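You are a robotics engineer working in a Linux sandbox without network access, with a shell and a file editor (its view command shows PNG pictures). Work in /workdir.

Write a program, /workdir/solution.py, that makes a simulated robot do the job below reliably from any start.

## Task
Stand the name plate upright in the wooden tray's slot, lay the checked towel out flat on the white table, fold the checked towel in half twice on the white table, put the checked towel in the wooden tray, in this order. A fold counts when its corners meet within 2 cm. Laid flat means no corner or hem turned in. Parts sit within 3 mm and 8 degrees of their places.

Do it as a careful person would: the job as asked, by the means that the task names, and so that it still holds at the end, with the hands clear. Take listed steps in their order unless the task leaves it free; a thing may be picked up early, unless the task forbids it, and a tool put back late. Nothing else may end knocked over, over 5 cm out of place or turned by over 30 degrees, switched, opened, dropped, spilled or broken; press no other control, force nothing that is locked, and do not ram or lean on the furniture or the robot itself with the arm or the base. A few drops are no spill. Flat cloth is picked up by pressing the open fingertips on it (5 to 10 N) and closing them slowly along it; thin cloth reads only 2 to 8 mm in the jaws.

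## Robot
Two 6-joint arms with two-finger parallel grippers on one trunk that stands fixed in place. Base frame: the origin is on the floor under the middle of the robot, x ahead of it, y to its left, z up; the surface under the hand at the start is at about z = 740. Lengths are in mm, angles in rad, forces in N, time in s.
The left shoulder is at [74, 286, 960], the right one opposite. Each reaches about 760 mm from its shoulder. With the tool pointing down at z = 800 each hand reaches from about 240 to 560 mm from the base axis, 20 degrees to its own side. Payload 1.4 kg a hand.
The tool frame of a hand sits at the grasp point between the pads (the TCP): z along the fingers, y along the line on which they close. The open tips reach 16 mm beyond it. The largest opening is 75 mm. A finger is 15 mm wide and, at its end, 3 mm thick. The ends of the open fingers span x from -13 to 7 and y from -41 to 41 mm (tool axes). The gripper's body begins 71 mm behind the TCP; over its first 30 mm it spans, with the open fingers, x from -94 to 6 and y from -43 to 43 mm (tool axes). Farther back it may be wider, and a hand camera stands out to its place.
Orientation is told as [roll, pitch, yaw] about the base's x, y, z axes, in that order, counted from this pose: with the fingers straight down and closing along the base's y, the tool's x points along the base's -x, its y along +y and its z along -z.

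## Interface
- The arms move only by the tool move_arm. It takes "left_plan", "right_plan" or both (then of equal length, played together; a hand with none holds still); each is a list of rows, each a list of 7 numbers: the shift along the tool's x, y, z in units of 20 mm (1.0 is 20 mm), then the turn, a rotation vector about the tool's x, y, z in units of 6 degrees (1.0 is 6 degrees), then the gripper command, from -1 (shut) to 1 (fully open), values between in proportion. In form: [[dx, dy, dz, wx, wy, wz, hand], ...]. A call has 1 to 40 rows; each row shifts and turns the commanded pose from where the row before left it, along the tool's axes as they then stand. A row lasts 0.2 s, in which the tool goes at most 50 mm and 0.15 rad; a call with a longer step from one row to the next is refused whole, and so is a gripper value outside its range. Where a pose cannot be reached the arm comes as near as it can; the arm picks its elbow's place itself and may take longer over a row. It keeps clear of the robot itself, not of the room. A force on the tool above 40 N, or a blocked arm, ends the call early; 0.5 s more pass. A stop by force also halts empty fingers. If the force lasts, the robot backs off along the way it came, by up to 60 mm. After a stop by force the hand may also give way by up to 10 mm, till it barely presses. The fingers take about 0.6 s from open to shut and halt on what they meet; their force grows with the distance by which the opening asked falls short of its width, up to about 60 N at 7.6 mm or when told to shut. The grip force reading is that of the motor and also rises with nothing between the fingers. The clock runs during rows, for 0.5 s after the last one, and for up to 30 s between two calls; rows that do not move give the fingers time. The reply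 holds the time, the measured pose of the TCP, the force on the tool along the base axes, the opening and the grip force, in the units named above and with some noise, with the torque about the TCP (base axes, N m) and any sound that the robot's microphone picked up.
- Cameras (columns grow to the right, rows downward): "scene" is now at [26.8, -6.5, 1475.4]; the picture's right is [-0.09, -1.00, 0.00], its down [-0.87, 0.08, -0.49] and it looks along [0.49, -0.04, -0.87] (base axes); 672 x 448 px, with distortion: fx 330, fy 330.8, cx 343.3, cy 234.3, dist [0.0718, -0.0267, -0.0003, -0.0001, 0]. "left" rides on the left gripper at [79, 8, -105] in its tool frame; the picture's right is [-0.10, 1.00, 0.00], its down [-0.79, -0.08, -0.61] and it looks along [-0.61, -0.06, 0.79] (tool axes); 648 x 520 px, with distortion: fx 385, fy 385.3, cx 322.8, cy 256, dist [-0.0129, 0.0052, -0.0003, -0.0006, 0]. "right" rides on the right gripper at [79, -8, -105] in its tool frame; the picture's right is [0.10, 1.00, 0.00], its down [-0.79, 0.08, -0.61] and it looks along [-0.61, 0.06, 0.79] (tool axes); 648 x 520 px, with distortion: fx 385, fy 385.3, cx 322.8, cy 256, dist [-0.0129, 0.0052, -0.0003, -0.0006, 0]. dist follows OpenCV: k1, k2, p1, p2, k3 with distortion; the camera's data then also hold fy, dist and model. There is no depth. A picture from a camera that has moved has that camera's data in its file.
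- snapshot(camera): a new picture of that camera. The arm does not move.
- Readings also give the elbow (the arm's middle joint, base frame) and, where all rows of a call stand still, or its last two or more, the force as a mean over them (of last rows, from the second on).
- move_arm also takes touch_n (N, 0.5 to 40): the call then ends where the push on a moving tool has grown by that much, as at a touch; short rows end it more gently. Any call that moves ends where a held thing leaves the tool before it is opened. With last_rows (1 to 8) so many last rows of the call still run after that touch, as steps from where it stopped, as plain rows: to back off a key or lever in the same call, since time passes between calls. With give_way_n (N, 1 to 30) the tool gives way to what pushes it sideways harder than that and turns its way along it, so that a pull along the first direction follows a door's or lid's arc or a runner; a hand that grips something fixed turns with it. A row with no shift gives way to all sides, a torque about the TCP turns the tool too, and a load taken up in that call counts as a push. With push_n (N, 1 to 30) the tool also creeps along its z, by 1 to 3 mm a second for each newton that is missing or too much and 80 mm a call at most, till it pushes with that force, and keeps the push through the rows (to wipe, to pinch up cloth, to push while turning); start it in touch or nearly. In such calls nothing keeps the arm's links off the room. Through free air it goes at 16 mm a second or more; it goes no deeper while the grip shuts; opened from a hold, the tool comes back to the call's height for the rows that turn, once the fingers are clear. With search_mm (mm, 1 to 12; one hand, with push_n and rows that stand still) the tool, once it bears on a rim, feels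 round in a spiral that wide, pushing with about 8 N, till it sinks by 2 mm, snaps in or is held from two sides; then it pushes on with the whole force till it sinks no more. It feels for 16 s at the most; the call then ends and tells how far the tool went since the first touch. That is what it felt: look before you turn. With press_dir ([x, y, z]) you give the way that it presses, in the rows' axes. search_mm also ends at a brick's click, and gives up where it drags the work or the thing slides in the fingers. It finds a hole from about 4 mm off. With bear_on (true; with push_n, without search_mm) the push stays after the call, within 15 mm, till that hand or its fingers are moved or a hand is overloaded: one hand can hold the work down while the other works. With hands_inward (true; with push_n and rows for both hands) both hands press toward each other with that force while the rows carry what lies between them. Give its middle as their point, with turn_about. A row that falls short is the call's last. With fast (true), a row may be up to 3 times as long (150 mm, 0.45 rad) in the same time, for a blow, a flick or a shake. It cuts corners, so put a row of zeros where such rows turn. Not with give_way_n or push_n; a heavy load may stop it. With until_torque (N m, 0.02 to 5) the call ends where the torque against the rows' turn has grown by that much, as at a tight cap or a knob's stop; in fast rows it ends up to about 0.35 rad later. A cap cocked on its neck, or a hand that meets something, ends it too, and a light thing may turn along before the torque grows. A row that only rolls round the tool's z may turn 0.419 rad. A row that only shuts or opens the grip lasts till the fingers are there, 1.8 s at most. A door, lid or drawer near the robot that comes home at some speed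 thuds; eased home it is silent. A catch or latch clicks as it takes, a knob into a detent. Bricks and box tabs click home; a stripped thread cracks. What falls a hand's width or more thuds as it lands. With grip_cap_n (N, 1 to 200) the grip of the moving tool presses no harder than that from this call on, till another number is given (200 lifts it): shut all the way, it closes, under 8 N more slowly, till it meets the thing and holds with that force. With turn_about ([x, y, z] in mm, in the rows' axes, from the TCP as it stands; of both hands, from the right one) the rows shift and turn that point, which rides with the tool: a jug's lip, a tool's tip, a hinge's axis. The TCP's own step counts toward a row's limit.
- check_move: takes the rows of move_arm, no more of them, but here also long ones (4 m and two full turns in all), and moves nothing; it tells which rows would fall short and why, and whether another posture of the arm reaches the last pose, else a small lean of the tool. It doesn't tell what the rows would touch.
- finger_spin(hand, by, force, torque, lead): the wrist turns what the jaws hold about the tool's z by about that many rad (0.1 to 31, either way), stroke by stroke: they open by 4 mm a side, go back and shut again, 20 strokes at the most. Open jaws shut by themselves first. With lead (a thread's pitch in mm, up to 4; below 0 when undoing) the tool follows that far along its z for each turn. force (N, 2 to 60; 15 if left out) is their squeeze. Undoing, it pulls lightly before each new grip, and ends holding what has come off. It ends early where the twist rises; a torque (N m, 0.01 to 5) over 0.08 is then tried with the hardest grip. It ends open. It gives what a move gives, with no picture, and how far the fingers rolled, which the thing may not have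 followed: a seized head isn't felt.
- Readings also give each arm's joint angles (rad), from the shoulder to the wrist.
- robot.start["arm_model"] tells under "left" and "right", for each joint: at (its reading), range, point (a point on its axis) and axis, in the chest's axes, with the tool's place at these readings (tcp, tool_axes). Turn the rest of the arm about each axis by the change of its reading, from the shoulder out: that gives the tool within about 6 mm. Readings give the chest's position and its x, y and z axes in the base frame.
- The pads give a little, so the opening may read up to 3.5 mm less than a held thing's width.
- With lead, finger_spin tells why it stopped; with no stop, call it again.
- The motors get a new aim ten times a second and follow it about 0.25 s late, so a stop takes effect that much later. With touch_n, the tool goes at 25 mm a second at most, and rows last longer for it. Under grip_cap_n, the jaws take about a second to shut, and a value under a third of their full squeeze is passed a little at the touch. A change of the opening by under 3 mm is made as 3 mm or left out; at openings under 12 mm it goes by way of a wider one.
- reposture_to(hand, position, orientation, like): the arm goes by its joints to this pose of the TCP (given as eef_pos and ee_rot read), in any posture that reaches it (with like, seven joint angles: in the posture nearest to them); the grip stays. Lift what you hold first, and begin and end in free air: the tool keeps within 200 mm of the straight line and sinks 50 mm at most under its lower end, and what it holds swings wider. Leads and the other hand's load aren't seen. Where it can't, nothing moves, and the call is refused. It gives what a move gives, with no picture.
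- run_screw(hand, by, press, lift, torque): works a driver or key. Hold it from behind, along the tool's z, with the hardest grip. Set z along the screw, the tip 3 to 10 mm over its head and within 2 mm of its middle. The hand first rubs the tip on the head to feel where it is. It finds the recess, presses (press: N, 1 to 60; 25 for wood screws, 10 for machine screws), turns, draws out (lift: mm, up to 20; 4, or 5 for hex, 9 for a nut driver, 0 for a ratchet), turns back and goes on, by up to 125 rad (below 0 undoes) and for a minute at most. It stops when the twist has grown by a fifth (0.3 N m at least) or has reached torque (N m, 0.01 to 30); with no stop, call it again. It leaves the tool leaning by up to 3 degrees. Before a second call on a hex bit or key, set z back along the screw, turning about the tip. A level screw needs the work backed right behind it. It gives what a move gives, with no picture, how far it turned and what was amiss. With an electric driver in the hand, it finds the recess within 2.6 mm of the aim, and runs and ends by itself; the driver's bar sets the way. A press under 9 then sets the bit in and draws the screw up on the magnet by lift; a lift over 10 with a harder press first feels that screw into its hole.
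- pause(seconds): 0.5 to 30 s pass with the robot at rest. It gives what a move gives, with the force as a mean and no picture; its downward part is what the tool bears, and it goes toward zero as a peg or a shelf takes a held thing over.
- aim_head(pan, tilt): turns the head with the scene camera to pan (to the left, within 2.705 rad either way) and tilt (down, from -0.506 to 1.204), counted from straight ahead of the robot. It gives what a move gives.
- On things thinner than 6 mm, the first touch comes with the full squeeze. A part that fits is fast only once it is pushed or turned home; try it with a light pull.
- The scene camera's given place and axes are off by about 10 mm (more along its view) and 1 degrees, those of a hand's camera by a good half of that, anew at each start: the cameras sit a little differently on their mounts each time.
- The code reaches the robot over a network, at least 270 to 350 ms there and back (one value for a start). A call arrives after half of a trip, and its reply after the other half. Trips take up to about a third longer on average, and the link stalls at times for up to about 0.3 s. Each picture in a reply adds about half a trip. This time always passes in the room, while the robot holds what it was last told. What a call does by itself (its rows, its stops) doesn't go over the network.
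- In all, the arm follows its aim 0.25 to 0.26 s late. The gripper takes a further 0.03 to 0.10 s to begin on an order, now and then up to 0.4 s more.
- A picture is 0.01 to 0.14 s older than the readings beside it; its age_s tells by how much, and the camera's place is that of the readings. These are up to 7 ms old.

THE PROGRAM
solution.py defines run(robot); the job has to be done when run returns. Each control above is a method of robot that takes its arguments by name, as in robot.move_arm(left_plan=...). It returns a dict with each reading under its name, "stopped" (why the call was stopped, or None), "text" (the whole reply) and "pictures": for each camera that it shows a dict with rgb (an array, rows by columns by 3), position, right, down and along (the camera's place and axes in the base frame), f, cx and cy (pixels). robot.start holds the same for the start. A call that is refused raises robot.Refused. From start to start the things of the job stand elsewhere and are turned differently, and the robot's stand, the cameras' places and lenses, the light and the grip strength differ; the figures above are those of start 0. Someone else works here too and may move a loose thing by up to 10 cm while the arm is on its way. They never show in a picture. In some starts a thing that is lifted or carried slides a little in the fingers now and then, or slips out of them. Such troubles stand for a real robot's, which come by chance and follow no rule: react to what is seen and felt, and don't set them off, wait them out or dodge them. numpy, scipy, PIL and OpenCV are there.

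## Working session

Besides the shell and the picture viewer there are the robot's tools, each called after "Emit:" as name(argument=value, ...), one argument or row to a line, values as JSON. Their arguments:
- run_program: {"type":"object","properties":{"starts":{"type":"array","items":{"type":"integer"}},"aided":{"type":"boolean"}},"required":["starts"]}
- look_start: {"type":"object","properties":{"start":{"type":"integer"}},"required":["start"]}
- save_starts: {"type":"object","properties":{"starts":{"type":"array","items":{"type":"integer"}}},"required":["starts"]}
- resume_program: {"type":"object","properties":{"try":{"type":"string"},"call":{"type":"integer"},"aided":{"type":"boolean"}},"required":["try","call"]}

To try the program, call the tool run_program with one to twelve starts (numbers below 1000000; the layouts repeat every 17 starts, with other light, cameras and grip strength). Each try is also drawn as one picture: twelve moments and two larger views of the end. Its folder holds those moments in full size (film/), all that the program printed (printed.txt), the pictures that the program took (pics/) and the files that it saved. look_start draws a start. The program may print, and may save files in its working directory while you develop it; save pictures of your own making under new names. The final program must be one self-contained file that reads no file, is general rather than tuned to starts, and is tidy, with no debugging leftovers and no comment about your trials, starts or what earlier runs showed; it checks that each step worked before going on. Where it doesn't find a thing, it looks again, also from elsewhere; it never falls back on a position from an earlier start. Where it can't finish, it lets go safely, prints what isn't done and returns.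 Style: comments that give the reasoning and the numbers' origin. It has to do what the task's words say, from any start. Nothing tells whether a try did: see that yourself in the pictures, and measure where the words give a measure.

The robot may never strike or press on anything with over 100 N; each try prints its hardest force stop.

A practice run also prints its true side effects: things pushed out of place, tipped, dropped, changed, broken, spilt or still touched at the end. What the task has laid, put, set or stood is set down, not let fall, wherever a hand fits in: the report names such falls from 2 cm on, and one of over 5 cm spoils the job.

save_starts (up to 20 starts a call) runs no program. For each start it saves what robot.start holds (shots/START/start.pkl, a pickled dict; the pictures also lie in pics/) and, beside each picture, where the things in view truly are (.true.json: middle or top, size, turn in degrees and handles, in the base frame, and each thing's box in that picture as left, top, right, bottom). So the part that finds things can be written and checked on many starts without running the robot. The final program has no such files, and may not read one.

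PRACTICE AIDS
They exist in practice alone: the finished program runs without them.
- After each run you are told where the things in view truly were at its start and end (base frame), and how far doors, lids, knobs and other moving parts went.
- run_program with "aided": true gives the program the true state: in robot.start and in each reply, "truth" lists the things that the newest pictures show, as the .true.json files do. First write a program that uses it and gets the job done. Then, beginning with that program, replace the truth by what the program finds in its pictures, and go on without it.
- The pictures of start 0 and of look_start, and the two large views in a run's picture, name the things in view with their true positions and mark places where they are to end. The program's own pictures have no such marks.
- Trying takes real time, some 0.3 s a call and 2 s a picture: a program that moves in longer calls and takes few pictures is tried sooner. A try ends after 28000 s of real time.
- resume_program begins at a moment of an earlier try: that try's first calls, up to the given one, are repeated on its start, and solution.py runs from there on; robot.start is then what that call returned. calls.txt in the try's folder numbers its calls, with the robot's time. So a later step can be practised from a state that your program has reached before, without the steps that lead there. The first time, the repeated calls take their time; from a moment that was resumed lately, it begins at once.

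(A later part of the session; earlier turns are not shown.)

```bash
cd /workdir && cat src/a_core.py
```

```text
from collections import namedtuple

import numpy as np
import cv2
from scipy import ndimage, optimize
from scipy.spatial.transform import Rotation

HANDS = ("left", "right")
SIDE = {"left": 1.0, "right": -1.0}
OTHER = {"left": "right", "right": "left"}
UP = np.array([0.0, 0.0, 1.0])
TABLE_Z = 740.0                       # given height of the work surface
TIP = 16.0                            # the fingertips reach this far beyond the TCP
OPEN_MM = 75.0
DOWN = np.diag([-1.0, 1.0, -1.0])     # tool axes at roll = pitch = yaw = 0
HAND_HULL = np.array([(x, y, z) for y in (-50, 50) for x, z in ((-94, -71), (6, -71), (50, -90), (100, -100))])  # body, camera


class Trouble(Exception):
    """A step cannot be done."""


# ---------------------------------------------------------------- geometry

def vec(*v):
    return np.array(v, float)


def norm(v):
    return float(np.linalg.norm(v))


def unit(v):
    return np.asarray(v, float) / max(norm(v), 1e-9)


def at_height(p, z):
    return vec(p[0], p[1], z)


def heading(v):
    return float(np.arctan2(v[1], v[0]))


def along(angle):
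    return vec(np.cos(angle), np.sin(angle), 0.0)


def wrap(angle, period=2 * np.pi):
    return (angle + period / 2) % period - period / 2


def rot(v):
    return Rotation.from_rotvec(v).as_matrix()


def rotvec(R):
    return Rotation.from_matrix(R).as_rotvec()


def tool_down(yaw, lean=0.0, roll=0.0):
    """Fingers down with the hand camera looking toward yaw; lean swings the fingertips
    that way (about the closing line), roll swings them to the left of it."""
    cy, sy, cl, sl, cr, sr = np.cos(yaw), np.sin(yaw), np.cos(lean), np.sin(lean), np.cos(roll), np.sin(roll)
    return (np.array([[cy, -sy, 0], [sy, cy, 0], [0, 0, 1]]) @ np.array([[cl, 0, -sl], [0, 1, 0], [sl, 0, cl]])
            @ np.array([[1, 0, 0], [0, cr, -sr], [0, sr, cr]]) @ DOWN)


# ---------------------------------------------------------------- arm kinematics

class Arm:
    """Closed-form kinematics; the lengths and limits are taken from the robot's arm_model.
    Joints here: azimuth, shoulder, elbow, wrist pitch, wrist side tilt, roll."""

    def __init__(self, model, chest):
        point, axis = np.array(model["point"]) + chest, np.array(model["axis"])
        at, limits = np.array(model["at"]), np.array(model["range"])
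        self.base = at_height(point[0], point[1][2])
        self.offset = norm(point[1] - self.base)
        self.upper, self.fore = norm(point[3] - point[1]), norm(point[4] - point[3])
        self.crank = at[1] + at[3] - np.arccos((point[4] - point[3])[2] / self.fore)
        wrist = point[6] + axis[6] * ((point[5] - point[6]) @ axis[6])
        self.link = norm(wrist - point[4])
        self.tcp = np.array(model["tool_axes"]) @ (np.array(model["tcp"]) + chest - wrist)
        self.limits = np.array([[-2.5, 2.5], limits[1], limits[3], limits[4],
                                limits[5] - np.pi / 2, limits[6]])
        self.error = np.zeros(6)
        self.floor = lambda points: TABLE_Z          # how high the things under these points are

    def points(self, q):
        """Shoulder, elbow, wrist pitch joint and wrist centre."""
        out = along(q[0])
        pts = [self.base + self.offset * out]
        for length, a in ((self.upper, q[1]), (self.fore, q[1] + q[2] - self.crank),
                          (self.link, q[1] + q[2] + q[3])):
            pts.append(pts[-1] + length * (out * np.sin(a) + UP * np.cos(a)))
        return pts

    def pose(self, q):
        R = self.axes(q[0], q[1] + q[2] + q[3], q[4], q[5])
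        return self.points(q)[3] + R @ self.tcp, R

    @staticmethod
    def axes(azimuth, pitch, side, roll):
        return rot(UP * azimuth) @ Rotation.from_euler("YXZ", [pitch, side, roll]).as_matrix()

    def angles(self, p, R):
        """The inverse of axes."""
        azimuth = heading(p - R @ self.tcp - self.base)
        c, s = np.cos(azimuth), np.sin(azimuth)
        M = np.array([[c, s, 0], [-s, c, 0], [0, 0, 1]]) @ R
        return vec(azimuth, np.arctan2(M[0, 2], M[2, 2]) % (2 * np.pi),
                   -np.arcsin(np.clip(M[1, 2], -1, 1)), np.arctan2(M[1, 0], M[1, 1]))

    def true(self, p, R, sign=1.0):
        """Where the hand is when it reads (p, R): each joint's reading is off by a steady angle."""
        q = self.joints(p, R)
        return (p, R) if q is None else self.pose(q + sign * self.error)

    def read(self, p, R):
        return self.true(p, R, -1.0)

    def joints(self, p, R):
        """The elbow-up solution, or None beyond the arm's length."""
        w = p - R @ self.tcp - self.base
        azimuth, pitch, side, roll = self.angles(p, R)
        r = np.hypot(w[0], w[1]) - self.offset - self.link * np.sin(pitch)
        z = w[2] - self.link * np.cos(pitch)
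        bend = (r * r + z * z - self.upper ** 2 - self.fore ** 2) / (2 * self.upper * self.fore)
        if abs(bend) >= 1:
            return None
        bend = np.arccos(bend)
        shoulder = np.arctan2(r, z) - np.arctan2(self.fore * np.sin(bend), self.upper + self.fore * np.cos(bend))
        elbow = bend + self.crank
        return vec(azimuth, shoulder, elbow, pitch - shoulder - elbow, side, roll)

    def margin(self, p, R):
        """Rad left to the nearest joint limit; a nearly straight elbow counts as one."""
        q = self.joints(p, R)
        if q is None:
            return -1.0
        q = q - self.error
        return float(min((q - self.limits[:, 0]).min(), (self.limits[:, 1] - q).min(),
                         q[2] - self.crank - 0.3))

    def fits(self, p, R, margin=0.1):
        hull = p + HAND_HULL @ R.T
        return (hull[:, 2] - self.floor(hull)).min() > 12 and self.margin(p, R) > margin

    def reach(self, tip, yaw, lean=0.0, on_table=False, slew=90):
        """The pose with the fingertips at tip that is nearest to the wished lean and yaw, slew degrees off at the
        most. On the table both tips must be level, and beyond 38 degrees of lean the camera would touch."""
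        leans = np.arange(-22, 39, 4) if on_table else np.arange(-10, 91, 8)
        rolls = [0] if on_table else np.arange(-60, 61, 10)
        grid = np.radians([(t, l, r) for t in np.arange(-slew, slew + 1, 5 if on_table else 10) for l in leans for r in rolls])
        grid = np.vstack([[0, lean, 0], grid])
        cost = (9 if on_table else 1) * grid[:, 0] ** 2 + (grid[:, 1] - lean) ** 2 + 1.5 * grid[:, 2] ** 2
        for turn, tilt, roll in grid[np.argsort(cost, kind="stable")]:
            R = tool_down(yaw + turn, tilt, roll)
            p = tip - TIP * R[:, 2]
            if self.fits(p, R) and (not on_table or self.margin(p + 60 * UP, R) > 0.05):
                return p, R
        return None

    def hold(self, tip, yaw, swing=0.0):
        """The same for a hand that carries cloth. It swings its fingers away from the robot, as wished or to
        gain reach, if possible about the base's y, which doesn't twist a hem held between both hands."""
        outward = heading(tip - self.base)
        grid = np.array([(tilt, share * outward, turn) for tilt in np.radians(np.arange(-35, 100, 5))
                         for share in (0, 0.35, 0.7, 1) for turn in np.radians(np.arange(-180, 180, 15))])
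        cost = 0.3 * (grid[:, 0] - swing) ** 2 + 2 * (grid[:, 1] * np.sin(grid[:, 0])) ** 2 + grid[:, 2] ** 2
        for tilt, way, turn in grid[np.argsort(cost, kind="stable")]:
            R = rot(tilt * along(way - np.pi / 2)) @ tool_down(yaw + turn)
            p = tip - TIP * R[:, 2]
            if self.fits(p, R, 0.12):
                return p, R
        return None


# ---------------------------------------------------------------- cameras

class View:
    """A picture with the pinhole model of its camera (R: right, down, along as columns)."""

    def __init__(self, picture, camera="scene"):
        self.camera, self.tool, self.opening = camera, None, OPEN_MM
        self.rgb = np.ascontiguousarray(picture["rgb"][:, :, :3]).astype(np.uint8)
        self.K = np.array([[picture["f"], 0, picture["cx"]],
                           [0, picture.get("fy", picture["f"]), picture["cy"]], [0, 0, 1.0]])
        self.dist = np.array(picture.get("dist", np.zeros(5)), float)
        axes = np.array([picture["right"], picture["down"], picture["along"]], float).T
        self.R = Rotation.from_matrix(axes).as_matrix()
        self.p = np.array(picture["position"], float)
        self.given = self.p, self.R

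    def hues(self, blur=0.8):
        """log(R/G) and log(G/B): shadows hardly change these."""
        f = cv2.GaussianBlur(self.rgb.astype(np.float32), (0, 0), blur) + 4
        return np.log(f[..., 0] / f[..., 1]), np.log(f[..., 1] / f[..., 2])

    def hidden(self):
        """The pixels that a hand camera's own fingers and gripper cover, with a margin."""
        mask = np.zeros(self.rgb.shape[:2], np.uint8)
        if self.tool is not None:
            p, R = self.tool
            for side in (-1, 1):
                finger = [(x, side * (self.opening / 2 + y), z) for x, y, z in
                          ((7, 0, 16), (7, 3, 16), (-13, 0, 16), (7, 27, -50), (-50, 0, -60), (7, 0, -75), (7, 20, -75))]
                cv2.fillConvexPoly(mask, cv2.convexHull(self.project(p + finger @ R.T).astype(np.int32)), 1)
            mask[int(self.project(p + R @ vec(6, 0, -64))[1]):] = 1
        return cv2.dilate(mask, np.ones((13, 13), np.uint8)) > 0

    def inside(self, pixels, margin=0):
        rows, columns = self.rgb.shape[:2]
        return ((pixels >= margin) & (pixels <= vec(columns - 1, rows - 1) - margin)).all(-1)

    def project(self, points):
        points = np.asarray(points, float)
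        c = (points - self.p) @ self.R
        depth = np.maximum(c[..., 2], 1e-3)
        x, y = c[..., 0] / depth, c[..., 1] / depth
        r2 = np.minimum(x * x + y * y, 2.2)       # the lens polynomial holds only within the picture
        k1, k2, p1, p2, k3 = self.dist[:5]
        gain = 1 + r2 * (k1 + r2 * (k2 + r2 * k3))
        u = x * gain + 2 * p1 * x * y + p2 * (r2 + 2 * x * x)
        v = y * gain + p1 * (r2 + 2 * y * y) + 2 * p2 * x * y
        return np.stack([self.K[0, 0] * u + self.K[0, 2], self.K[1, 1] * v + self.K[1, 2]], -1)

    def rays(self, pixels):
        pixels = np.asarray(pixels, float)
        flat = cv2.undistortPoints(pixels.reshape(-1, 1, 2), self.K, self.dist).reshape(-1, 2)
        d = np.c_[flat, np.ones(len(flat))] @ self.R.T
        return (d / np.linalg.norm(d, axis=1, keepdims=True)).reshape(pixels.shape[:-1] + (3,))

    def on_level(self, pixels, z):
        d = self.rays(pixels)
        return self.p + d * ((z - self.p[2]) / np.minimum(d[..., 2], -1e-3))[..., None]


# ---------------------------------------------------------------- motion

ROW_MM, ROW_RAD = 20.0, np.radians(6.0)      # the units of a move_arm row


class Body:
    """Moves the arms to poses in the base frame. Rows are relative, so the commanded pose
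    (aim) is kept here; it differs from the measured one when a hand presses on something."""

    def __init__(self, robot):
        self.robot, self.now = robot, robot.start
        chest = np.array(self.now["chest position"], float)
        self.arm = {h: Arm(robot.start["arm_model"][h], chest) for h in HANDS}
        self.grip = {h: 1.0 for h in HANDS}
        self.told = {h: self.reading(h) for h in HANDS}
        self.mount = {camera: np.zeros(6) for camera in ("scene",) + HANDS}    # shift and turn, camera axes
        self.seat = {}                                                         # hand cameras, tool axes
        for hand in HANDS:
            view, (p, R) = View(robot.start["pictures"][hand]), self.reading(hand)
            self.seat[hand] = R.T @ (view.p - p), R.T @ view.R

    def reading(self, hand):
        R = Rotation.from_euler("xyz", self.now[hand + "_ee_rot"]).as_matrix() @ DOWN
        return np.array(self.now[hand + "_eef_pos"], float), R

    def pose(self, hand):
        return self.arm[hand].true(*self.reading(hand))

    def aim(self, hand):
        return self.arm[hand].true(*self.told[hand])

    def tip(self, hand):
        p, R = self.pose(hand)
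        return p + TIP * R[:, 2]

    def width(self, hand):
        return float(self.now[hand + "_grip_width"])

    def look(self, camera):
        view = View(self.robot.snapshot(camera=camera)["pictures"][camera], camera)
        if camera in HANDS:
            view.opening = self.width(camera)
        return self.correct(view)

    def correct(self, view):
        """Puts the view's camera where it truly is; a hand's view also gets the tool's pose."""
        p, R = view.given
        if view.camera in HANDS:
            shift, turn = self.seat[view.camera]
            view.tool = self.arm[view.camera].true(p - R @ turn.T @ shift, R @ turn.T)
            p, R = view.tool[0] + view.tool[1] @ shift, view.tool[1] @ turn
        mount = self.mount[view.camera]
        view.p, view.R = p + R @ mount[:3], R @ rot(mount[3:])
        return view

    def play(self, paths, **options):
        """paths: for each hand a list of (position, axes, grip), one for each row."""
        count = max(len(path) for path in paths.values())
        paths = {h: [(*self.arm[h].read(p, R), grip) for p, R, grip in path] for h, path in paths.items()}
        plans, last = {h: [] for h in paths}, dict(self.told)
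        for k in range(count):
            ends = {h: path[min(k, len(path) - 1)] for h, path in paths.items()}
            parts = max(max(norm(p - last[h][0]) / 49, norm(rotvec(last[h][1].T @ R)) / 0.148)
                        for h, (p, R, _) in ends.items())       # a row goes 50 mm and 0.15 rad at the most
            parts /= 3 if options.get("fast") else 1
            for hand, (*end, grip) in ends.items():
                for p, R in self.route(hand, last[hand], end, int(parts) + 1, False):
                    p0, R0 = last[hand]
                    row = np.r_[R0.T @ (p - p0) / ROW_MM, rotvec(R0.T @ R) / ROW_RAD, np.clip(grip, -1, 1)]
                    plans[hand].append([float(x) for x in row])
                    last[hand] = p, R
        for first in range(0, max(map(len, plans.values())), 40):
            part = {hand + "_plan": rows[first:first + 40] for hand, rows in plans.items()}
            self.now = self.robot.move_arm(**part, **options)
            for hand in plans:
                self.grip[hand] = part[hand + "_plan"][-1][6]
            if self.now["stopped"]:
                break
        stopped = self.now["stopped"]
        for hand, path in paths.items():
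            p, R = self.reading(hand)
            astray = norm(p - path[-1][0]) > 35 or norm(rotvec(R.T @ path[-1][1])) > 0.12
            self.told[hand] = (p, R) if self.now["stopped"] or astray else path[-1][:2]
            stopped = stopped or (astray and "fell short")
        return stopped

    def settle(self, hands):
        """For hands in free air. A row that falls a little short ends its call unnoticed, and all later
        rows are off by as much; friction alone leaves 7 mm and 1.2 degrees. An absolute move sets that right."""
        for hand in hands:
            (p, R), (aim, axes) = self.reading(hand), self.told[hand]
            if norm(p - aim) > 9 or norm(rotvec(R.T @ axes)) > 0.025:
                print("  settle", hand[0], "%.0f %.1f" % (norm(p - aim), np.degrees(norm(rotvec(R.T @ axes)))))
                try:
                    self.now = self.robot.reposture_to(
                        hand=hand, position=aim.tolist(), like=list(self.now[hand + "_joint angles"]),
                        orientation=Rotation.from_matrix(axes @ DOWN).as_euler("xyz").tolist())
                except self.robot.Refused:
                    self.told[hand] = p, R

    def route(self, hand, start, goal, count, by_joints):
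        """count poses from start to goal, on a straight line or evenly in the joints."""
        arm = self.arm[hand]
        steps = np.arange(1, count + 1) / count
        if by_joints:
            q0, q1 = arm.joints(*start), arm.joints(*goal)
            if q0 is not None and q1 is not None:
                return [arm.pose(q0 + s * (q1 - q0)) for s in steps]
        turn = rotvec(start[1].T @ goal[1])
        return [(start[0] + s * (goal[0] - start[0]), start[1] @ rot(s * turn)) for s in steps]

    def move(self, goals, step=40.0, by_joints=False, grip=None, rest=0, **options):
        """goals: for each hand a pose or a list of poses, passed together, at step mm a row."""
        goals = {h: g if isinstance(g, list) else [g] for h, g in goals.items()}
        last = {h: self.aim(h) for h in goals}
        paths = {h: [] for h in goals}
        for k in range(max(len(g) for g in goals.values())):
            ends = {h: g[min(k, len(g) - 1)] for h, g in goals.items()}
            count = 1
            while True:
                legs = {h: self.route(h, last[h], ends[h], count, by_joints) for h in goals}
                over = max(max(norm(b[0] - a[0]) / step, norm(rotvec(a[1].T @ b[1])) / 0.14)
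                           for h, leg in legs.items() for a, b in zip([last[h]] + leg, leg))
                if over <= 1.0:
                    break
                count = max(count + 1, int(count * over))
            for h, leg in legs.items():
                paths[h] += [(p, R, self.grip[h] if grip is None else grip) for p, R in leg]
            last = ends
        return self.play({h: path + path[-1:] * rest for h, path in paths.items()}, **options)

    def approach(self, hand, goal, back, distances):
        """Nears goal by way of these distances along back. Friction leaves the hand a few mm off its aim,
        by a lag that changes little while no joint turns back; each step makes up for most of the lag read."""
        self.move({hand: (goal[0] + distances[0] * back, goal[1])}, step=6, rest=1)
        for before, distance in zip(distances, distances[1:]):
            (p, R), (aim, axes) = self.pose(hand), self.aim(hand)
            lag = goal[0] + before * back - p
            self.move({hand: (aim + 0.75 * lag + (distance - before) * back, goal[1] @ R.T @ axes)}, step=6, rest=1)

    def jaws(self, hands, grip, rows=4, rest=2, **options):
        """Brings the fingers to grip over that many rows while the arms stand still."""
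        paths = {}
        for hand in hands:
            values = list(np.linspace(self.grip[hand], grip, rows + 1)[1:]) + [grip] * rest
            paths[hand] = [(*self.aim(hand), g) for g in values]
        return self.play(paths, **options)


def opening(mm):
    """The gripper command for that opening."""
    return 2.0 * mm / OPEN_MM - 1.0
```

```bash
cd /workdir && cat src/d_towel.py
```

```text
# ---------------------------------------------------------------- seeing the table and the towel

TABLE_SIZE = vec(590, 1070)       # as measured, like the towel's size
CHECK = 20.0                      # the towel is 22 by 16 checks
TOWEL = vec(440, 320)
CLOTH_Z = TABLE_Z + 1.5
RES = 2.0                         # mm a pixel in top views, about the scene camera's resolution


def level_grid(low, high):
    x, y = np.meshgrid(np.arange(low[0], high[0], RES), np.arange(low[1], high[1], RES), indexing="ij")
    return np.stack([x, y, np.full_like(x, CLOTH_Z)], -1)


def find_table(view, tray):
    """The table top's (low, high) corners. It stands square to the robot, so each edge is a line with a
    gradient nearly all along it. The stand hides the near edge, which follows from the depth."""
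    grid = level_grid((200, -1100), (1100, 1100))
    x, y = grid[:, 0, 0], grid[0, :, 1]
    red, yellow = view.hues(0.5)
    layers = [sample(image, view.project(grid)) for image in (np.log(view.rgb[..., 1] + np.float32(10)), 3 * red, 3 * yellow)]

    def edges(axis, part):
        slopes = [ndimage.gaussian_filter(layer, np.roll((2, 6), axis), order=np.roll((1, 0), axis)) for layer in layers]
        return np.percentile(np.linalg.norm(slopes, axis=0)[part], 20, axis=1 - axis)

    back = edges(0, np.s_[:, np.abs(y - tray[1] + np.sign(tray[1]) * 250) < 300]) * (np.abs(x - tray[0] - 300) < 180)
    far = x[np.argmax(back > 0.7 * back.max())]
    sides = edges(1, (x > far - 400) & (x < far - 15))
    pairs = sides * np.interp(y + TABLE_SIZE[1], y, ndimage.maximum_filter1d(sides, 21), right=0)
    right = y[np.argmax(pairs * (np.abs(y + TABLE_SIZE[1] / 2 - tray[1]) < TABLE_SIZE[1] / 2 - 70))]
    return vec(far - TABLE_SIZE[0], right), vec(far, right + TABLE_SIZE[1])


class Top:
    """The table from above, in units of the towel's red ink; the white checks look like the table."""

    def __init__(self, view, table, tray):
        self.low = table[0] - 30
        grid = level_grid(self.low, table[1] + 30)
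        self.points, pixels = grid[..., :2], view.project(grid)
        behind = view.on_level(pixels, RIM_Z + 30)
        on_tray = [(np.abs(into(tray, p)) < TRAY_HALF + (25, 8)).all(-1) for p in (grid, behind)]
        self.seen = (view.inside(pixels, 2) & (sample(view.hidden().astype(np.float32), pixels) < 0.5) &
                     (sample(view.rgb[..., 0], pixels) > 28) & ~on_tray[0] & ~on_tray[1] &
                     ((self.points > table[0] - 5) & (self.points < table[1] + 5)).all(-1))
        red = sample(view.hues(0.5)[0], pixels)
        # Against the table, log(R/G) measures 0.27 more on pink checks and 0.93 more on red ones.
        ink = np.interp(red - np.percentile(red[self.seen], 20), (0.03, 0.27, 0.5, 0.93), (0, 1, 1.5, 2))
        self.ink = (ink * self.seen).astype(np.float32)
        self.cloth = self.outline()

    def outline(self):
        """The patch that holds the most red checks, with the white ones filled in."""
        inked = cv2.morphologyEx((self.ink > 0.7).astype(np.uint8), cv2.MORPH_OPEN, np.ones((3, 3), np.uint8))
        closed = cv2.morphologyEx(inked, cv2.MORPH_CLOSE, cv2.getStructuringElement(cv2.MORPH_ELLIPSE, (21, 21)))
        labels, _ = ndimage.label(ndimage.binary_fill_holes(closed))
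        reds = np.bincount(labels.ravel(), ((self.ink > 1.6) & (labels > 0)).ravel())
        return (labels == reds.argmax()) & (reds.max() > 100)

    def share(self):
        return self.cloth.sum() * RES ** 2 / TOWEL.prod()

    def at(self, points, image=None):
        image = self.ink if image is None else image.astype(np.float32)
        return sample(image, ((points - self.low) / RES)[..., ::-1])

    def inner(self, depth):
        """The points that lie at least that deep inside the outline."""
        return self.points[cv2.distanceTransform(self.cloth.astype(np.uint8), cv2.DIST_L2, 5) * RES >= depth]

    def bare(self, clearance):
        """The points with nothing but table that far round them."""
        free = (self.seen & ~self.cloth).astype(np.uint8)
        return self.points[cv2.distanceTransform(free, cv2.DIST_L2, 5) * RES >= clearance]

    def offset(self, other, point, guess, radius, reach):
        """Where the cloth that lies round point here lies in the other view: the shift, within reach of
        guess, and how alike the two then look (0 to 1)."""
        half, more = int(radius / RES), int(reach / RES)
        patch, window = (point + cells((-n, -n), (n + 1, n + 1)) * RES for n in (half, half + more))
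        ours, weight = self.at(patch), self.at(patch, self.seen) * (np.linalg.norm(patch - point, axis=-1) < radius)
        theirs, seen = other.at(window + guess), other.at(window + guess, other.seen)
        sums = [cv2.matchTemplate(np.float32(a * seen), np.float32(b * weight), cv2.TM_CCORR)
                for a, b in ((theirs, ours), (theirs ** 2, 1), (1, ours ** 2))]
        likeness = sums[0] / np.sqrt(np.maximum(sums[1] * sums[2], 1.0))
        best = np.array(np.unravel_index(likeness.argmax(), likeness.shape))
        print("   offset", guess + (best - more) * RES, "%.2f" % likeness.max(), radius)
        return guess + (best - more) * RES, likeness.max()

    def within(self, tip, reach):
        """The point that lies deepest in the outline within reach of tip: at a corner, on its bisector."""
        depth = cv2.distanceTransform(self.cloth.astype(np.uint8), cv2.DIST_L2, 5)
        depth[np.linalg.norm(self.points - tip, axis=-1) > reach] = 0
        return self.points.reshape(-1, 2)[depth.argmax()] if depth.max() > 0 else tip

    def ends(self, worth, count):
        """The points of the towel, 90 mm or more apart, for which worth, a function of points, is highest."""
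        points, found = self.inner(1), []
        while len(points) and len(found) < count:
            found.append(points[np.argmax(worth(points))])
            points = points[np.linalg.norm(points - found[-1], axis=1) > 90]
        return found

    def extent(self, frame, low, high):
        """The box, in that frame, round all ink between low and high; None if there is next to none."""
        points = into(frame, self.points[self.cloth & (self.ink > 0.6)])
        points = points[((points > low) & (points < high)).all(1)]
        return np.percentile(points, (0.5, 99.5), axis=0) + [[-RES / 2], [RES / 2]] if len(points) > 100 else None

    def grain(self, point):
        """The heading of the threads round point, to a quarter turn: the checks' edges run along them."""
        slopes = as_complex(np.stack(np.gradient(ndimage.gaussian_filter(self.ink, 1)), -1))
        slopes = slopes[self.seen & (np.linalg.norm(self.points - point, axis=-1) < 35)]
        return float(np.angle((np.abs(slopes) * np.exp(4j * np.angle(slopes))).sum()) / 4)

    def stripe(self, frame, low, high):
        """Where along that frame's x, to a period, the middle of an inked stripe lies between low and high."""
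        points = out_of(frame, np.mgrid[low[0]:high[0]:RES, low[1]:high[1]:RES].transpose(1, 2, 0))
        seen = self.at(points, self.seen) > 0.9
        ink = (self.at(points) - (self.at(points) * seen).sum(0) / np.maximum(seen.sum(0), 1)) * seen
        return np.angle((ink * np.exp(1j * np.pi * into(frame, points)[..., 0] / CHECK)).sum()) * CHECK / np.pi

    def reds(self):
        """The middles of the red checks."""
        smooth = ndimage.gaussian_filter(self.ink, 4 / RES)
        peaks = self.points[(smooth == ndimage.maximum_filter(smooth, 9)) & (smooth > 1.35) & self.cloth]
        if not len(peaks):
            return peaks
        around = np.mgrid[-14:15:2, -14:15:2].reshape(2, -1).T
        around = around[np.linalg.norm(around, axis=1) < 15]
        for _ in range(3):
            weights = np.clip(self.at(peaks[:, None] + around) - 1.2, 1e-3, 0.5)
            peaks = peaks + weights @ around / weights.sum(1, keepdims=True)
        return peaks

    def sheets(self, reds=None):
        """The open parts of the towel, the largest first. Each starts from two red checks, if possible with a third at a right angle."""
        reds = self.reds() if reds is None else reds
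        z = as_complex(reds)
        seeds, found, used = [], [], set()
        for i, j in zip(*np.nonzero(np.abs(np.abs(z - z[:, None]) - 2 * CHECK) < 5)):
            step = z[j] - z[i]
            seeds.append((abs(abs(step) - 2 * CHECK) + min(np.abs(z - z[i] - 1j * step).min(), 8), i, np.angle(step)))
        for _, i, angle in sorted(seeds):
            if i not in used:
                found.append(Sheet(self, reds, i, angle))
                used.update(found[-1].members)
        found.sort(key=lambda sheet: -len(sheet.members))
        return [sheet for k, sheet in enumerate(found)
                if all(np.isin(sheet.members, larger.members).mean() < 0.5 for larger in found[:k])]


def as_complex(points):
    return np.asarray(points, float) @ (1, 1j)


def cells(low, high):
    return np.mgrid[low[0]:high[0], low[1]:high[1]].transpose(1, 2, 0)


def on_towel(points):
    return ((points > 0) & (points < TOWEL)).all(-1)


Corner = namedtuple("Corner", "flaw frame")       # frame: (x, y, yaw), with the cloth in its first quadrant
CORNERS = [vec(x * TOWEL[0], y * TOWEL[1], k * np.pi / 2) for k, (x, y) in enumerate(((0, 0), (1, 0), (1, 1), (0, 1)))]
ROUND_CORNER = (cells((-1, -1), (3, 3)).reshape(-1, 2) + 0.5) * CHECK      # 3 by 3 checks and the table next to them
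CLEAN = 0.36        # a corner that lies flat has a flaw of 0.05 to 0.3, one with a check missing over 0.55


class Sheet:
    """An open part of the towel, followed from red check to red check. Places on the cloth are
    counted in mm from corner 0, with x along a long hem."""

    def __init__(self, top, reds, seed, angle):
        self.top, self.turn = top, np.exp(1j * angle)
        self.members, self.on_cloth, self.on_table = [seed], np.zeros((1, 2)), reds[[seed]]
        steps = 2 * CHECK * np.array([(1, 0), (0, 1), (-1, 0), (0, -1)])
        while True:
            nexts, joined = np.unique((self.on_cloth[:, None] + steps).reshape(-1, 2), axis=0, return_counts=True)
            misses = as_complex(reds) - as_complex(self.place(nexts))[:, None]
            back = as_complex(self.on_table)[np.linalg.norm(nexts[:, None] - self.on_cloth, axis=-1).argmin(1)]
            misses /= np.exp(1j * np.angle(back - as_complex(self.place(nexts)) + 1e-9))[:, None]
            # A ridge brings the next check nearer, but hardly takes it aside.
            gaps = np.hypot(misses.real / np.where(misses.real > 0, 2.5, 1), misses.imag) / np.minimum(joined, 1.5)[:, None]
            gaps[:, self.members] = gaps[np.isin(as_complex(nexts), as_complex(self.on_cloth))] = np.inf
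            fits = gaps.min(1) < min(gaps.min() + 1.5, 5.5)       # the surest ones first
            if not fits.any():
                break
            self.members += list(gaps.argmin(1)[fits])
            self.on_cloth, self.on_table = np.vstack([self.on_cloth, nexts[fits]]), reds[self.members]
        self.find_hems()
        self.corners = [Corner(self.flaws(out_of(corner, ROUND_CORNER)), self.frames(corner[:2]) + (0, 0, corner[2]))
                        for corner in CORNERS]

    def frames(self, points):
        """Where these places of the cloth lie and how it is turned there: a rigid fit to the checks near each."""
        m, z, q = as_complex(self.on_cloth), as_complex(self.on_table), as_complex(points)[..., None]
        squares = np.abs(q - m) ** 2
        wide, close = (np.exp((squares.min(-1, keepdims=True) - squares) / (2 * s * s)) for s in (70, 25))
        wide, close = wide / wide.sum(-1, keepdims=True), close / close.sum(-1, keepdims=True)
        turn = (wide * (z - (wide @ z)[..., None]) * np.conj(m - (wide @ m)[..., None])).sum(-1) + 20 * self.turn
        place = close @ z + turn / np.abs(turn) * (q[..., 0] - close @ m)
        return np.stack([place.real, place.imag, np.angle(turn)], -1)

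    def place(self, points):
        return self.frames(points)[..., :2]

    def pattern(self, points):
        """Two sets of stripes add up to 0 (white), 1 (pink) or 2 (red)."""
        return (np.abs(wrap(points - self.on_cloth[0], 2 * CHECK)) < CHECK / 2).sum(-1)

    def find_hems(self):
        """Lays the towel's rectangle at the place that looks most like a corner and takes in most checks."""
        options = []
        for turn in np.arange(4) * np.pi / 2:
            tips = (self.on_cloth[:, None] - out_of(vec(0, 0, turn), (cells((0, 0), (2, 2)) + 0.5) * CHECK).reshape(-1, 2))
            tips = tips.reshape(-1, 2)
            flaws = self.flaws(tips[:, None] + out_of(vec(0, 0, turn), ROUND_CORNER))
            for k in np.argsort(flaws)[:4]:
                for frame in (np.r_[tips[k], turn], np.r_[out_of(np.r_[tips[k], turn], (TOWEL[1], 0)), turn + np.pi / 2]):
                    checks = into(frame, self.on_cloth)       # in doubt, the hem that shows more is the long one
                    options.append((on_towel(checks).sum() - 30 * min(flaws[k], 0.5) - flaws[k] + np.ptp(checks[:, 0]) / 1e4, frame))
        frame = max(options, key=lambda option: option[0])[1]
        self.on_cloth, self.turn = into(frame, self.on_cloth).round(), self.turn * np.exp(1j * frame[2])

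    def errors(self, points, inside, unseen=0.6):
        """How far the ink at these places is from the expected one; a check that is missing is off by 1 or 2."""
        places = self.place(points)
        return np.where(self.top.at(places, self.top.seen) > 0.5,
                        np.abs(self.top.at(places) - self.pattern(points) * inside), unseen)

    def flaws(self, points):
        """The three worst errors round a corner. The fingers often hide the outer checks, which is no flaw by itself."""
        errors = self.errors(points, ROUND_CORNER.min(1) > 0, np.where(ROUND_CORNER.max(1) < 2 * CHECK, 0.47, 0.3))
        return np.sqrt(np.mean(np.sort(errors)[..., -3:] ** 2, -1))

    def faults(self):
        """For each of the towel's checks, whether it is not where it belongs."""
        checks = (cells((0, 0), np.int32(TOWEL / CHECK)) + 0.5) * CHECK
        return self.errors(checks, 1) > 0.6

    def insets(self, k):
        """How far from its two ends the hem that starts at corner k first lies open for three checks, on bare table."""
        count = int(TOWEL[k % 2] / CHECK)
        checks = (cells((0, -1), (count, 3)) + 0.5) * CHECK
        good = (self.errors(out_of(CORNERS[k], checks), checks[..., 1] > 0) < 0.6).all(1)
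        starts = np.flatnonzero(np.convolve(good, np.ones(3), "valid") == 3)
        return CHECK * (vec(starts[0], count - 3 - starts[-1]) if len(starts) else vec(count, count))

    def scale(self):
        """How large a mm of flat cloth shows, along and across: the camera's calibration leaves about 2 percent."""
        steps, runs = self.on_cloth[:, None] - self.on_cloth, np.linalg.norm(self.on_table[:, None] - self.on_table, axis=-1)
        return vec(*(np.median(np.r_[runs[(steps == step).all(-1)] / (2 * CHECK), 1.0]) for step in 2 * CHECK * np.eye(2)))

    def slack(self):
        """By how much the shortest of the four hems is too short: ridges take that up."""
        tips = np.array([corner.frame[:2] for corner in self.corners])
        return float(np.max(np.tile(TOWEL * self.scale(), 2) - np.linalg.norm(np.roll(tips, -1, 0) - tips, axis=1)))

    def white_corner(self):
        return int(np.argmin([self.pattern(out_of(corner, (CHECK / 2, CHECK / 2))) for corner in CORNERS]))

    def tip_ink(self, k, close, shift):
        """How much ink a close view shows at the tip of corner k, against the same piece of each hem two checks on."""
        tip, shares = cells((2, -4), (16, 5)).reshape(-1, 2) * 2 + 1.0, []
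        for order in (1, -1):
            pieces = (out_of(CORNERS[k], (tip + (on, 0))[:, ::order]) for on in (0, 2 * CHECK))
            ours, usual = (close.at(self.place(piece) + shift).sum() for piece in pieces)
            shares.append(ours / max(usual, 10))
        print("   nick", k, "%.2f %.2f" % tuple(shares))
        return np.mean(shares)

    def outline(self):
        """The frame (x, y, yaw) in the middle of all that shows ink, and its size along and across the checks."""
        frame = self.frames(self.on_cloth.mean(0))
        points = into(frame, self.top.points[self.top.cloth & (self.top.ink > 0.6)])
        low, high = np.percentile(points, (0.2, 99.8), axis=0)
        return np.r_[out_of(frame, (low + high) / 2), frame[2]], (high - low + RES) / self.scale()
```

```bash
cd /workdir && sed -n 272,310p src/k_cloth.py; sed -n 1,16p src/l_flat.py; cat src/b_tray.py | head -90
```

```text
        if low:
            self.hover(low, 50, 1.0)

    def lay_doubled(self, hanging, span, way, end, aside=0.0):
        """Both hands lift the towel by the line they hold and lay it down, going away from the robot (way = 1) or toward it,
        with that line at x = end. The part that leads ends underneath. The hems first brush along the table, which sweeps them back."""
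        y, run = self.room(wish=aside)[2], vec(way, 0)
        span = self.stretch(vec(450, y, TABLE_Z + hanging + 25), span, both(-90))
        start = vec(end, y) - (hanging + 20) * run
        brush = at_height(np.clip(start - V.get('brush', 120) * run, (240, -np.inf), (self.room()[1] - 60, np.inf)), TABLE_Z + hanging - 10)
        if way > 0:
            self.carry_pair([brush + 25 * UP, brush] + glide(start, vec(end, y), TABLE_Z + hanging - 45, TABLE_Z + V.get('low', 60)), span, both(-90))
            return self.topple(vec(1, 0, 0))
        self.carry_pair([brush + 25 * UP, brush], span, both(-90))
        self.carry_pair(glide(start, vec(end, y), TABLE_Z + hanging - 45, TABLE_Z + 6), span, both(-90), np.radians(V.get('swing', 50)))
        self.slip_off(vec(-1, 0, 0))

    def slip_off(self, out, hands=HANDS):
        """Lets go with the fingers lying along the cloth: the upper one lifts, and the lower one draws out from under it."""
        body = self.body
        poses = {hand: body.aim(hand) for hand in hands}
        print("   slip", [(body.tip(h), np.degrees(np.arccos(-R[2, 2])).round()) for h, (p, R) in poses.items()])
        body.play({h: [(p + width / 2 * R[:, 1] * np.sign(R[2, 1]) + back * out + 0.2 * back * UP, R, opening(width + 3))
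                       for width, back in ((6, 0), (12, 0), (12, 0), (12, 8), (12, 16), (12, 24), (12, 34), (12, 46))] for h, (p, R) in poses.items()})
        self.holds = {h: hold for h, hold in self.holds.items() if h not in hands}
        body.move({h: (body.aim(h)[0] + 80 * UP, R) for h, (_, R) in poses.items()}, step=20)

    def topple(self, out):
        """Lets go just above the table and tips the pleat outward. Pressed down upright, its foot would take a second crease."""
        body = self.body
        poses = {hand: body.aim(hand) for hand in self.holds}
        print("   topple", [(body.tip(h), np.degrees(np.arccos(-R[2, 2])).round()) for h, (p, R) in poses.items()])
        body.play({h: [(p + (width / 2 + push) * out, R, opening(width + 3))
                       for width, push in ((8, 0), (16, 0), (24, 4), (32, 10), (32, 16), (32, 22))] for h, (p, R) in poses.items()})
        self.holds.clear()
        body.move({h: (body.aim(h)[0] + 60 * UP, R) for h, (_, R) in poses.items()}, step=20)


# ---------------------------------------------------------------- step 2: laying the towel flat

HEM_SPAN = WIDE_SPAN + 30        # with room to open the jaws


def corner_spot(frame, toward):
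    """The grip at a corner, for the one of its two hems that runs more nearly toward that heading."""
    axis = int(np.sin(toward - frame[2] - np.pi / 4) > 0)
    return Spot(out_of(frame, np.roll(HEM_GRIP, axis)), frame[2] + np.pi / 2 * (1 - axis), frame[2] + np.pi / 4)


def clean_corners(sheets):
    return [corner.frame for sheet in sheets for corner in sheet.corners if corner.flaw < CLEAN]



# ---------------------------------------------------------------- the tray, and calibration on it

# Tray frame: origin in the middle of its floor, the slot's box on the -x wall. Sizes as measured.
TRAY_HALF, RIM_Z, TRAY_FLOOR = vec(145, 112.5), 770.0, 746.0
BOX_X, BOX_HALF, BOX_Z = -153.5, vec(8.8, 33), 770.5
SLOT_HALF, SLOT_DEPTH = vec(4.75, 28.75), 24.5
SQUARE = np.array([(1, 1), (1, -1), (-1, -1), (-1, 1)])
CAMERA_SPREAD = vec(6, 6, 8, 0.011, 0.011, 0.011)     # a hand camera's stated error: mm, rad
TOE = vec(0, 41, TIP)        # the outer edge of a fully open fingertip
APEX = vec(6, 1.2, TIP)      # the fingertip's corner that the hand camera sees; y counts from the pad


def into(frame, points):
    """Table points in a frame (x, y, yaw)."""
    return (np.asarray(points)[..., :2] - frame[:2]) @ rot(UP * frame[2])[:2, :2]


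def out_of(frame, points):
    return np.asarray(points, float) @ rot(UP * frame[2])[:2, :2].T + frame[:2]


def tray_miss(view, rays, tray):
    """By how many pixels these rays (camera axes) pass outside the tray: two boxes with rounded edges."""
    d = rays @ view.R.T
    fall = np.maximum(-d[:, 2], 0.05)
    run = d[:, :2] @ rot(UP * tray[2])[:2, :2]
    misses = []
    for centre, half, top, corner, bevel, foot in ((0, TRAY_HALF, RIM_Z, 8.5, 3.5, 2.0),
                                                   (BOX_X, BOX_HALF, BOX_Z, 2.5, 1.0, 0.0)):
        depth = (view.p[2] - np.linspace(TABLE_Z + bevel, top - bevel, 6)[:, None]) / fall
        points = into(tray, view.p + depth[..., None] * d) - vec(centre, 0)
        beyond = np.abs(points) - half + corner
        out = np.maximum(beyond, 0)
        length = np.linalg.norm(out, axis=-1)
        level = length + np.minimum(beyond.max(-1), 0) - corner + bevel + np.linspace(foot, 0, 6)[:, None]
        slant = (np.sign(points) * out * run).sum(-1) / np.maximum(length, 1e-6)
        misses.append(((level * fall / np.hypot(fall, slant) - bevel) / depth).min(0))
    return np.minimum(*misses) * view.K[0, 0]


def wood_outline(view, near=None):
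    """Pixels on the tray's outline, or None. Its wood is about 0.45 yellower than the table."""
    red, yellow = view.hues()
    blue = view.rgb[..., 2]
    pale = np.median(yellow[blue >= np.percentile(blue, 85)])
    labels, _ = ndimage.label(ndimage.binary_opening((yellow > pale + 0.3) & (red < 1.0), iterations=2))
    expected = np.zeros(red.shape, np.uint8)
    if near is not None:
        rim = np.c_[out_of(near, TRAY_HALF * SQUARE), [RIM_Z] * 4]
        cv2.fillConvexPoly(expected, view.project(rim).clip(-5000, 5000).astype(np.int32), 1)
        expected = cv2.dilate(expected, np.ones((41, 41), np.uint8))
    best, most = None, 0.0
    for k in np.flatnonzero(np.bincount(labels.ravel())[1:] > 1500) + 1:
        rows, columns = np.nonzero(labels == k)
        if near is None:        # a patch of the tray's size, within reach
            points = view.on_level(np.c_[columns, rows][::7], RIM_Z)[:, :2]
            centre = np.median(points, 0)
            fits = 250 < centre[0] < 800 and np.percentile(np.linalg.norm(points - centre, axis=1), 90) < norm(TRAY_HALF) + 20
        else:
            fits = expected[rows, columns].mean() > 0.5
        if fits and len(rows) > most:
            best, most = labels == k, len(rows)
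    if best is None:
        return None
    grown = ndimage.binary_dilation(best, iterations=6)
    around = ndimage.binary_dilation(grown, iterations=6) & ~grown
    level = 0.5 * (np.median(yellow[best]) + np.median(yellow[around & (blue >= np.median(blue[around]))]))
    grown = ndimage.binary_dilation(ndimage.binary_closing(best, iterations=8), iterations=14)
    wood = ndimage.binary_opening(grown & (yellow > level))
    contours = cv2.findContours(wood.astype(np.uint8), cv2.RETR_EXTERNAL, cv2.CHAIN_APPROX_NONE)[0]
    pixels = max(contours, key=len)[:, 0]
    pixels = pixels[~view.hidden()[pixels[:, 1], pixels[:, 0]]]
    pixels = pixels[view.inside(pixels, 4)].astype(float)
    return pixels[::max(len(pixels) // 150, 1)] if len(pixels) > 60 else None


def apexes(view, width):
    p, R = view.tool
    return np.array([p + R @ vec(APEX[0], side * (width / 2 + APEX[1]), APEX[2]) for side in (-1, 1)])


def find_fingertips(views):
    """The pixels of the fully open fingers' tops: only the fingers are dark in all of a hand's views."""
    view = views[0]
    grey = cv2.GaussianBlur(np.max([v.rgb[..., 0] for v in views], 0).astype(np.float32), (0, 0), 0.8)
    ratio = grey / np.maximum(cv2.morphologyEx(grey, cv2.MORPH_CLOSE, np.ones((1, 91), np.uint8)), 1)
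    tops = []
    for u, v in view.project(apexes(view, OPEN_MM)).astype(int):
```

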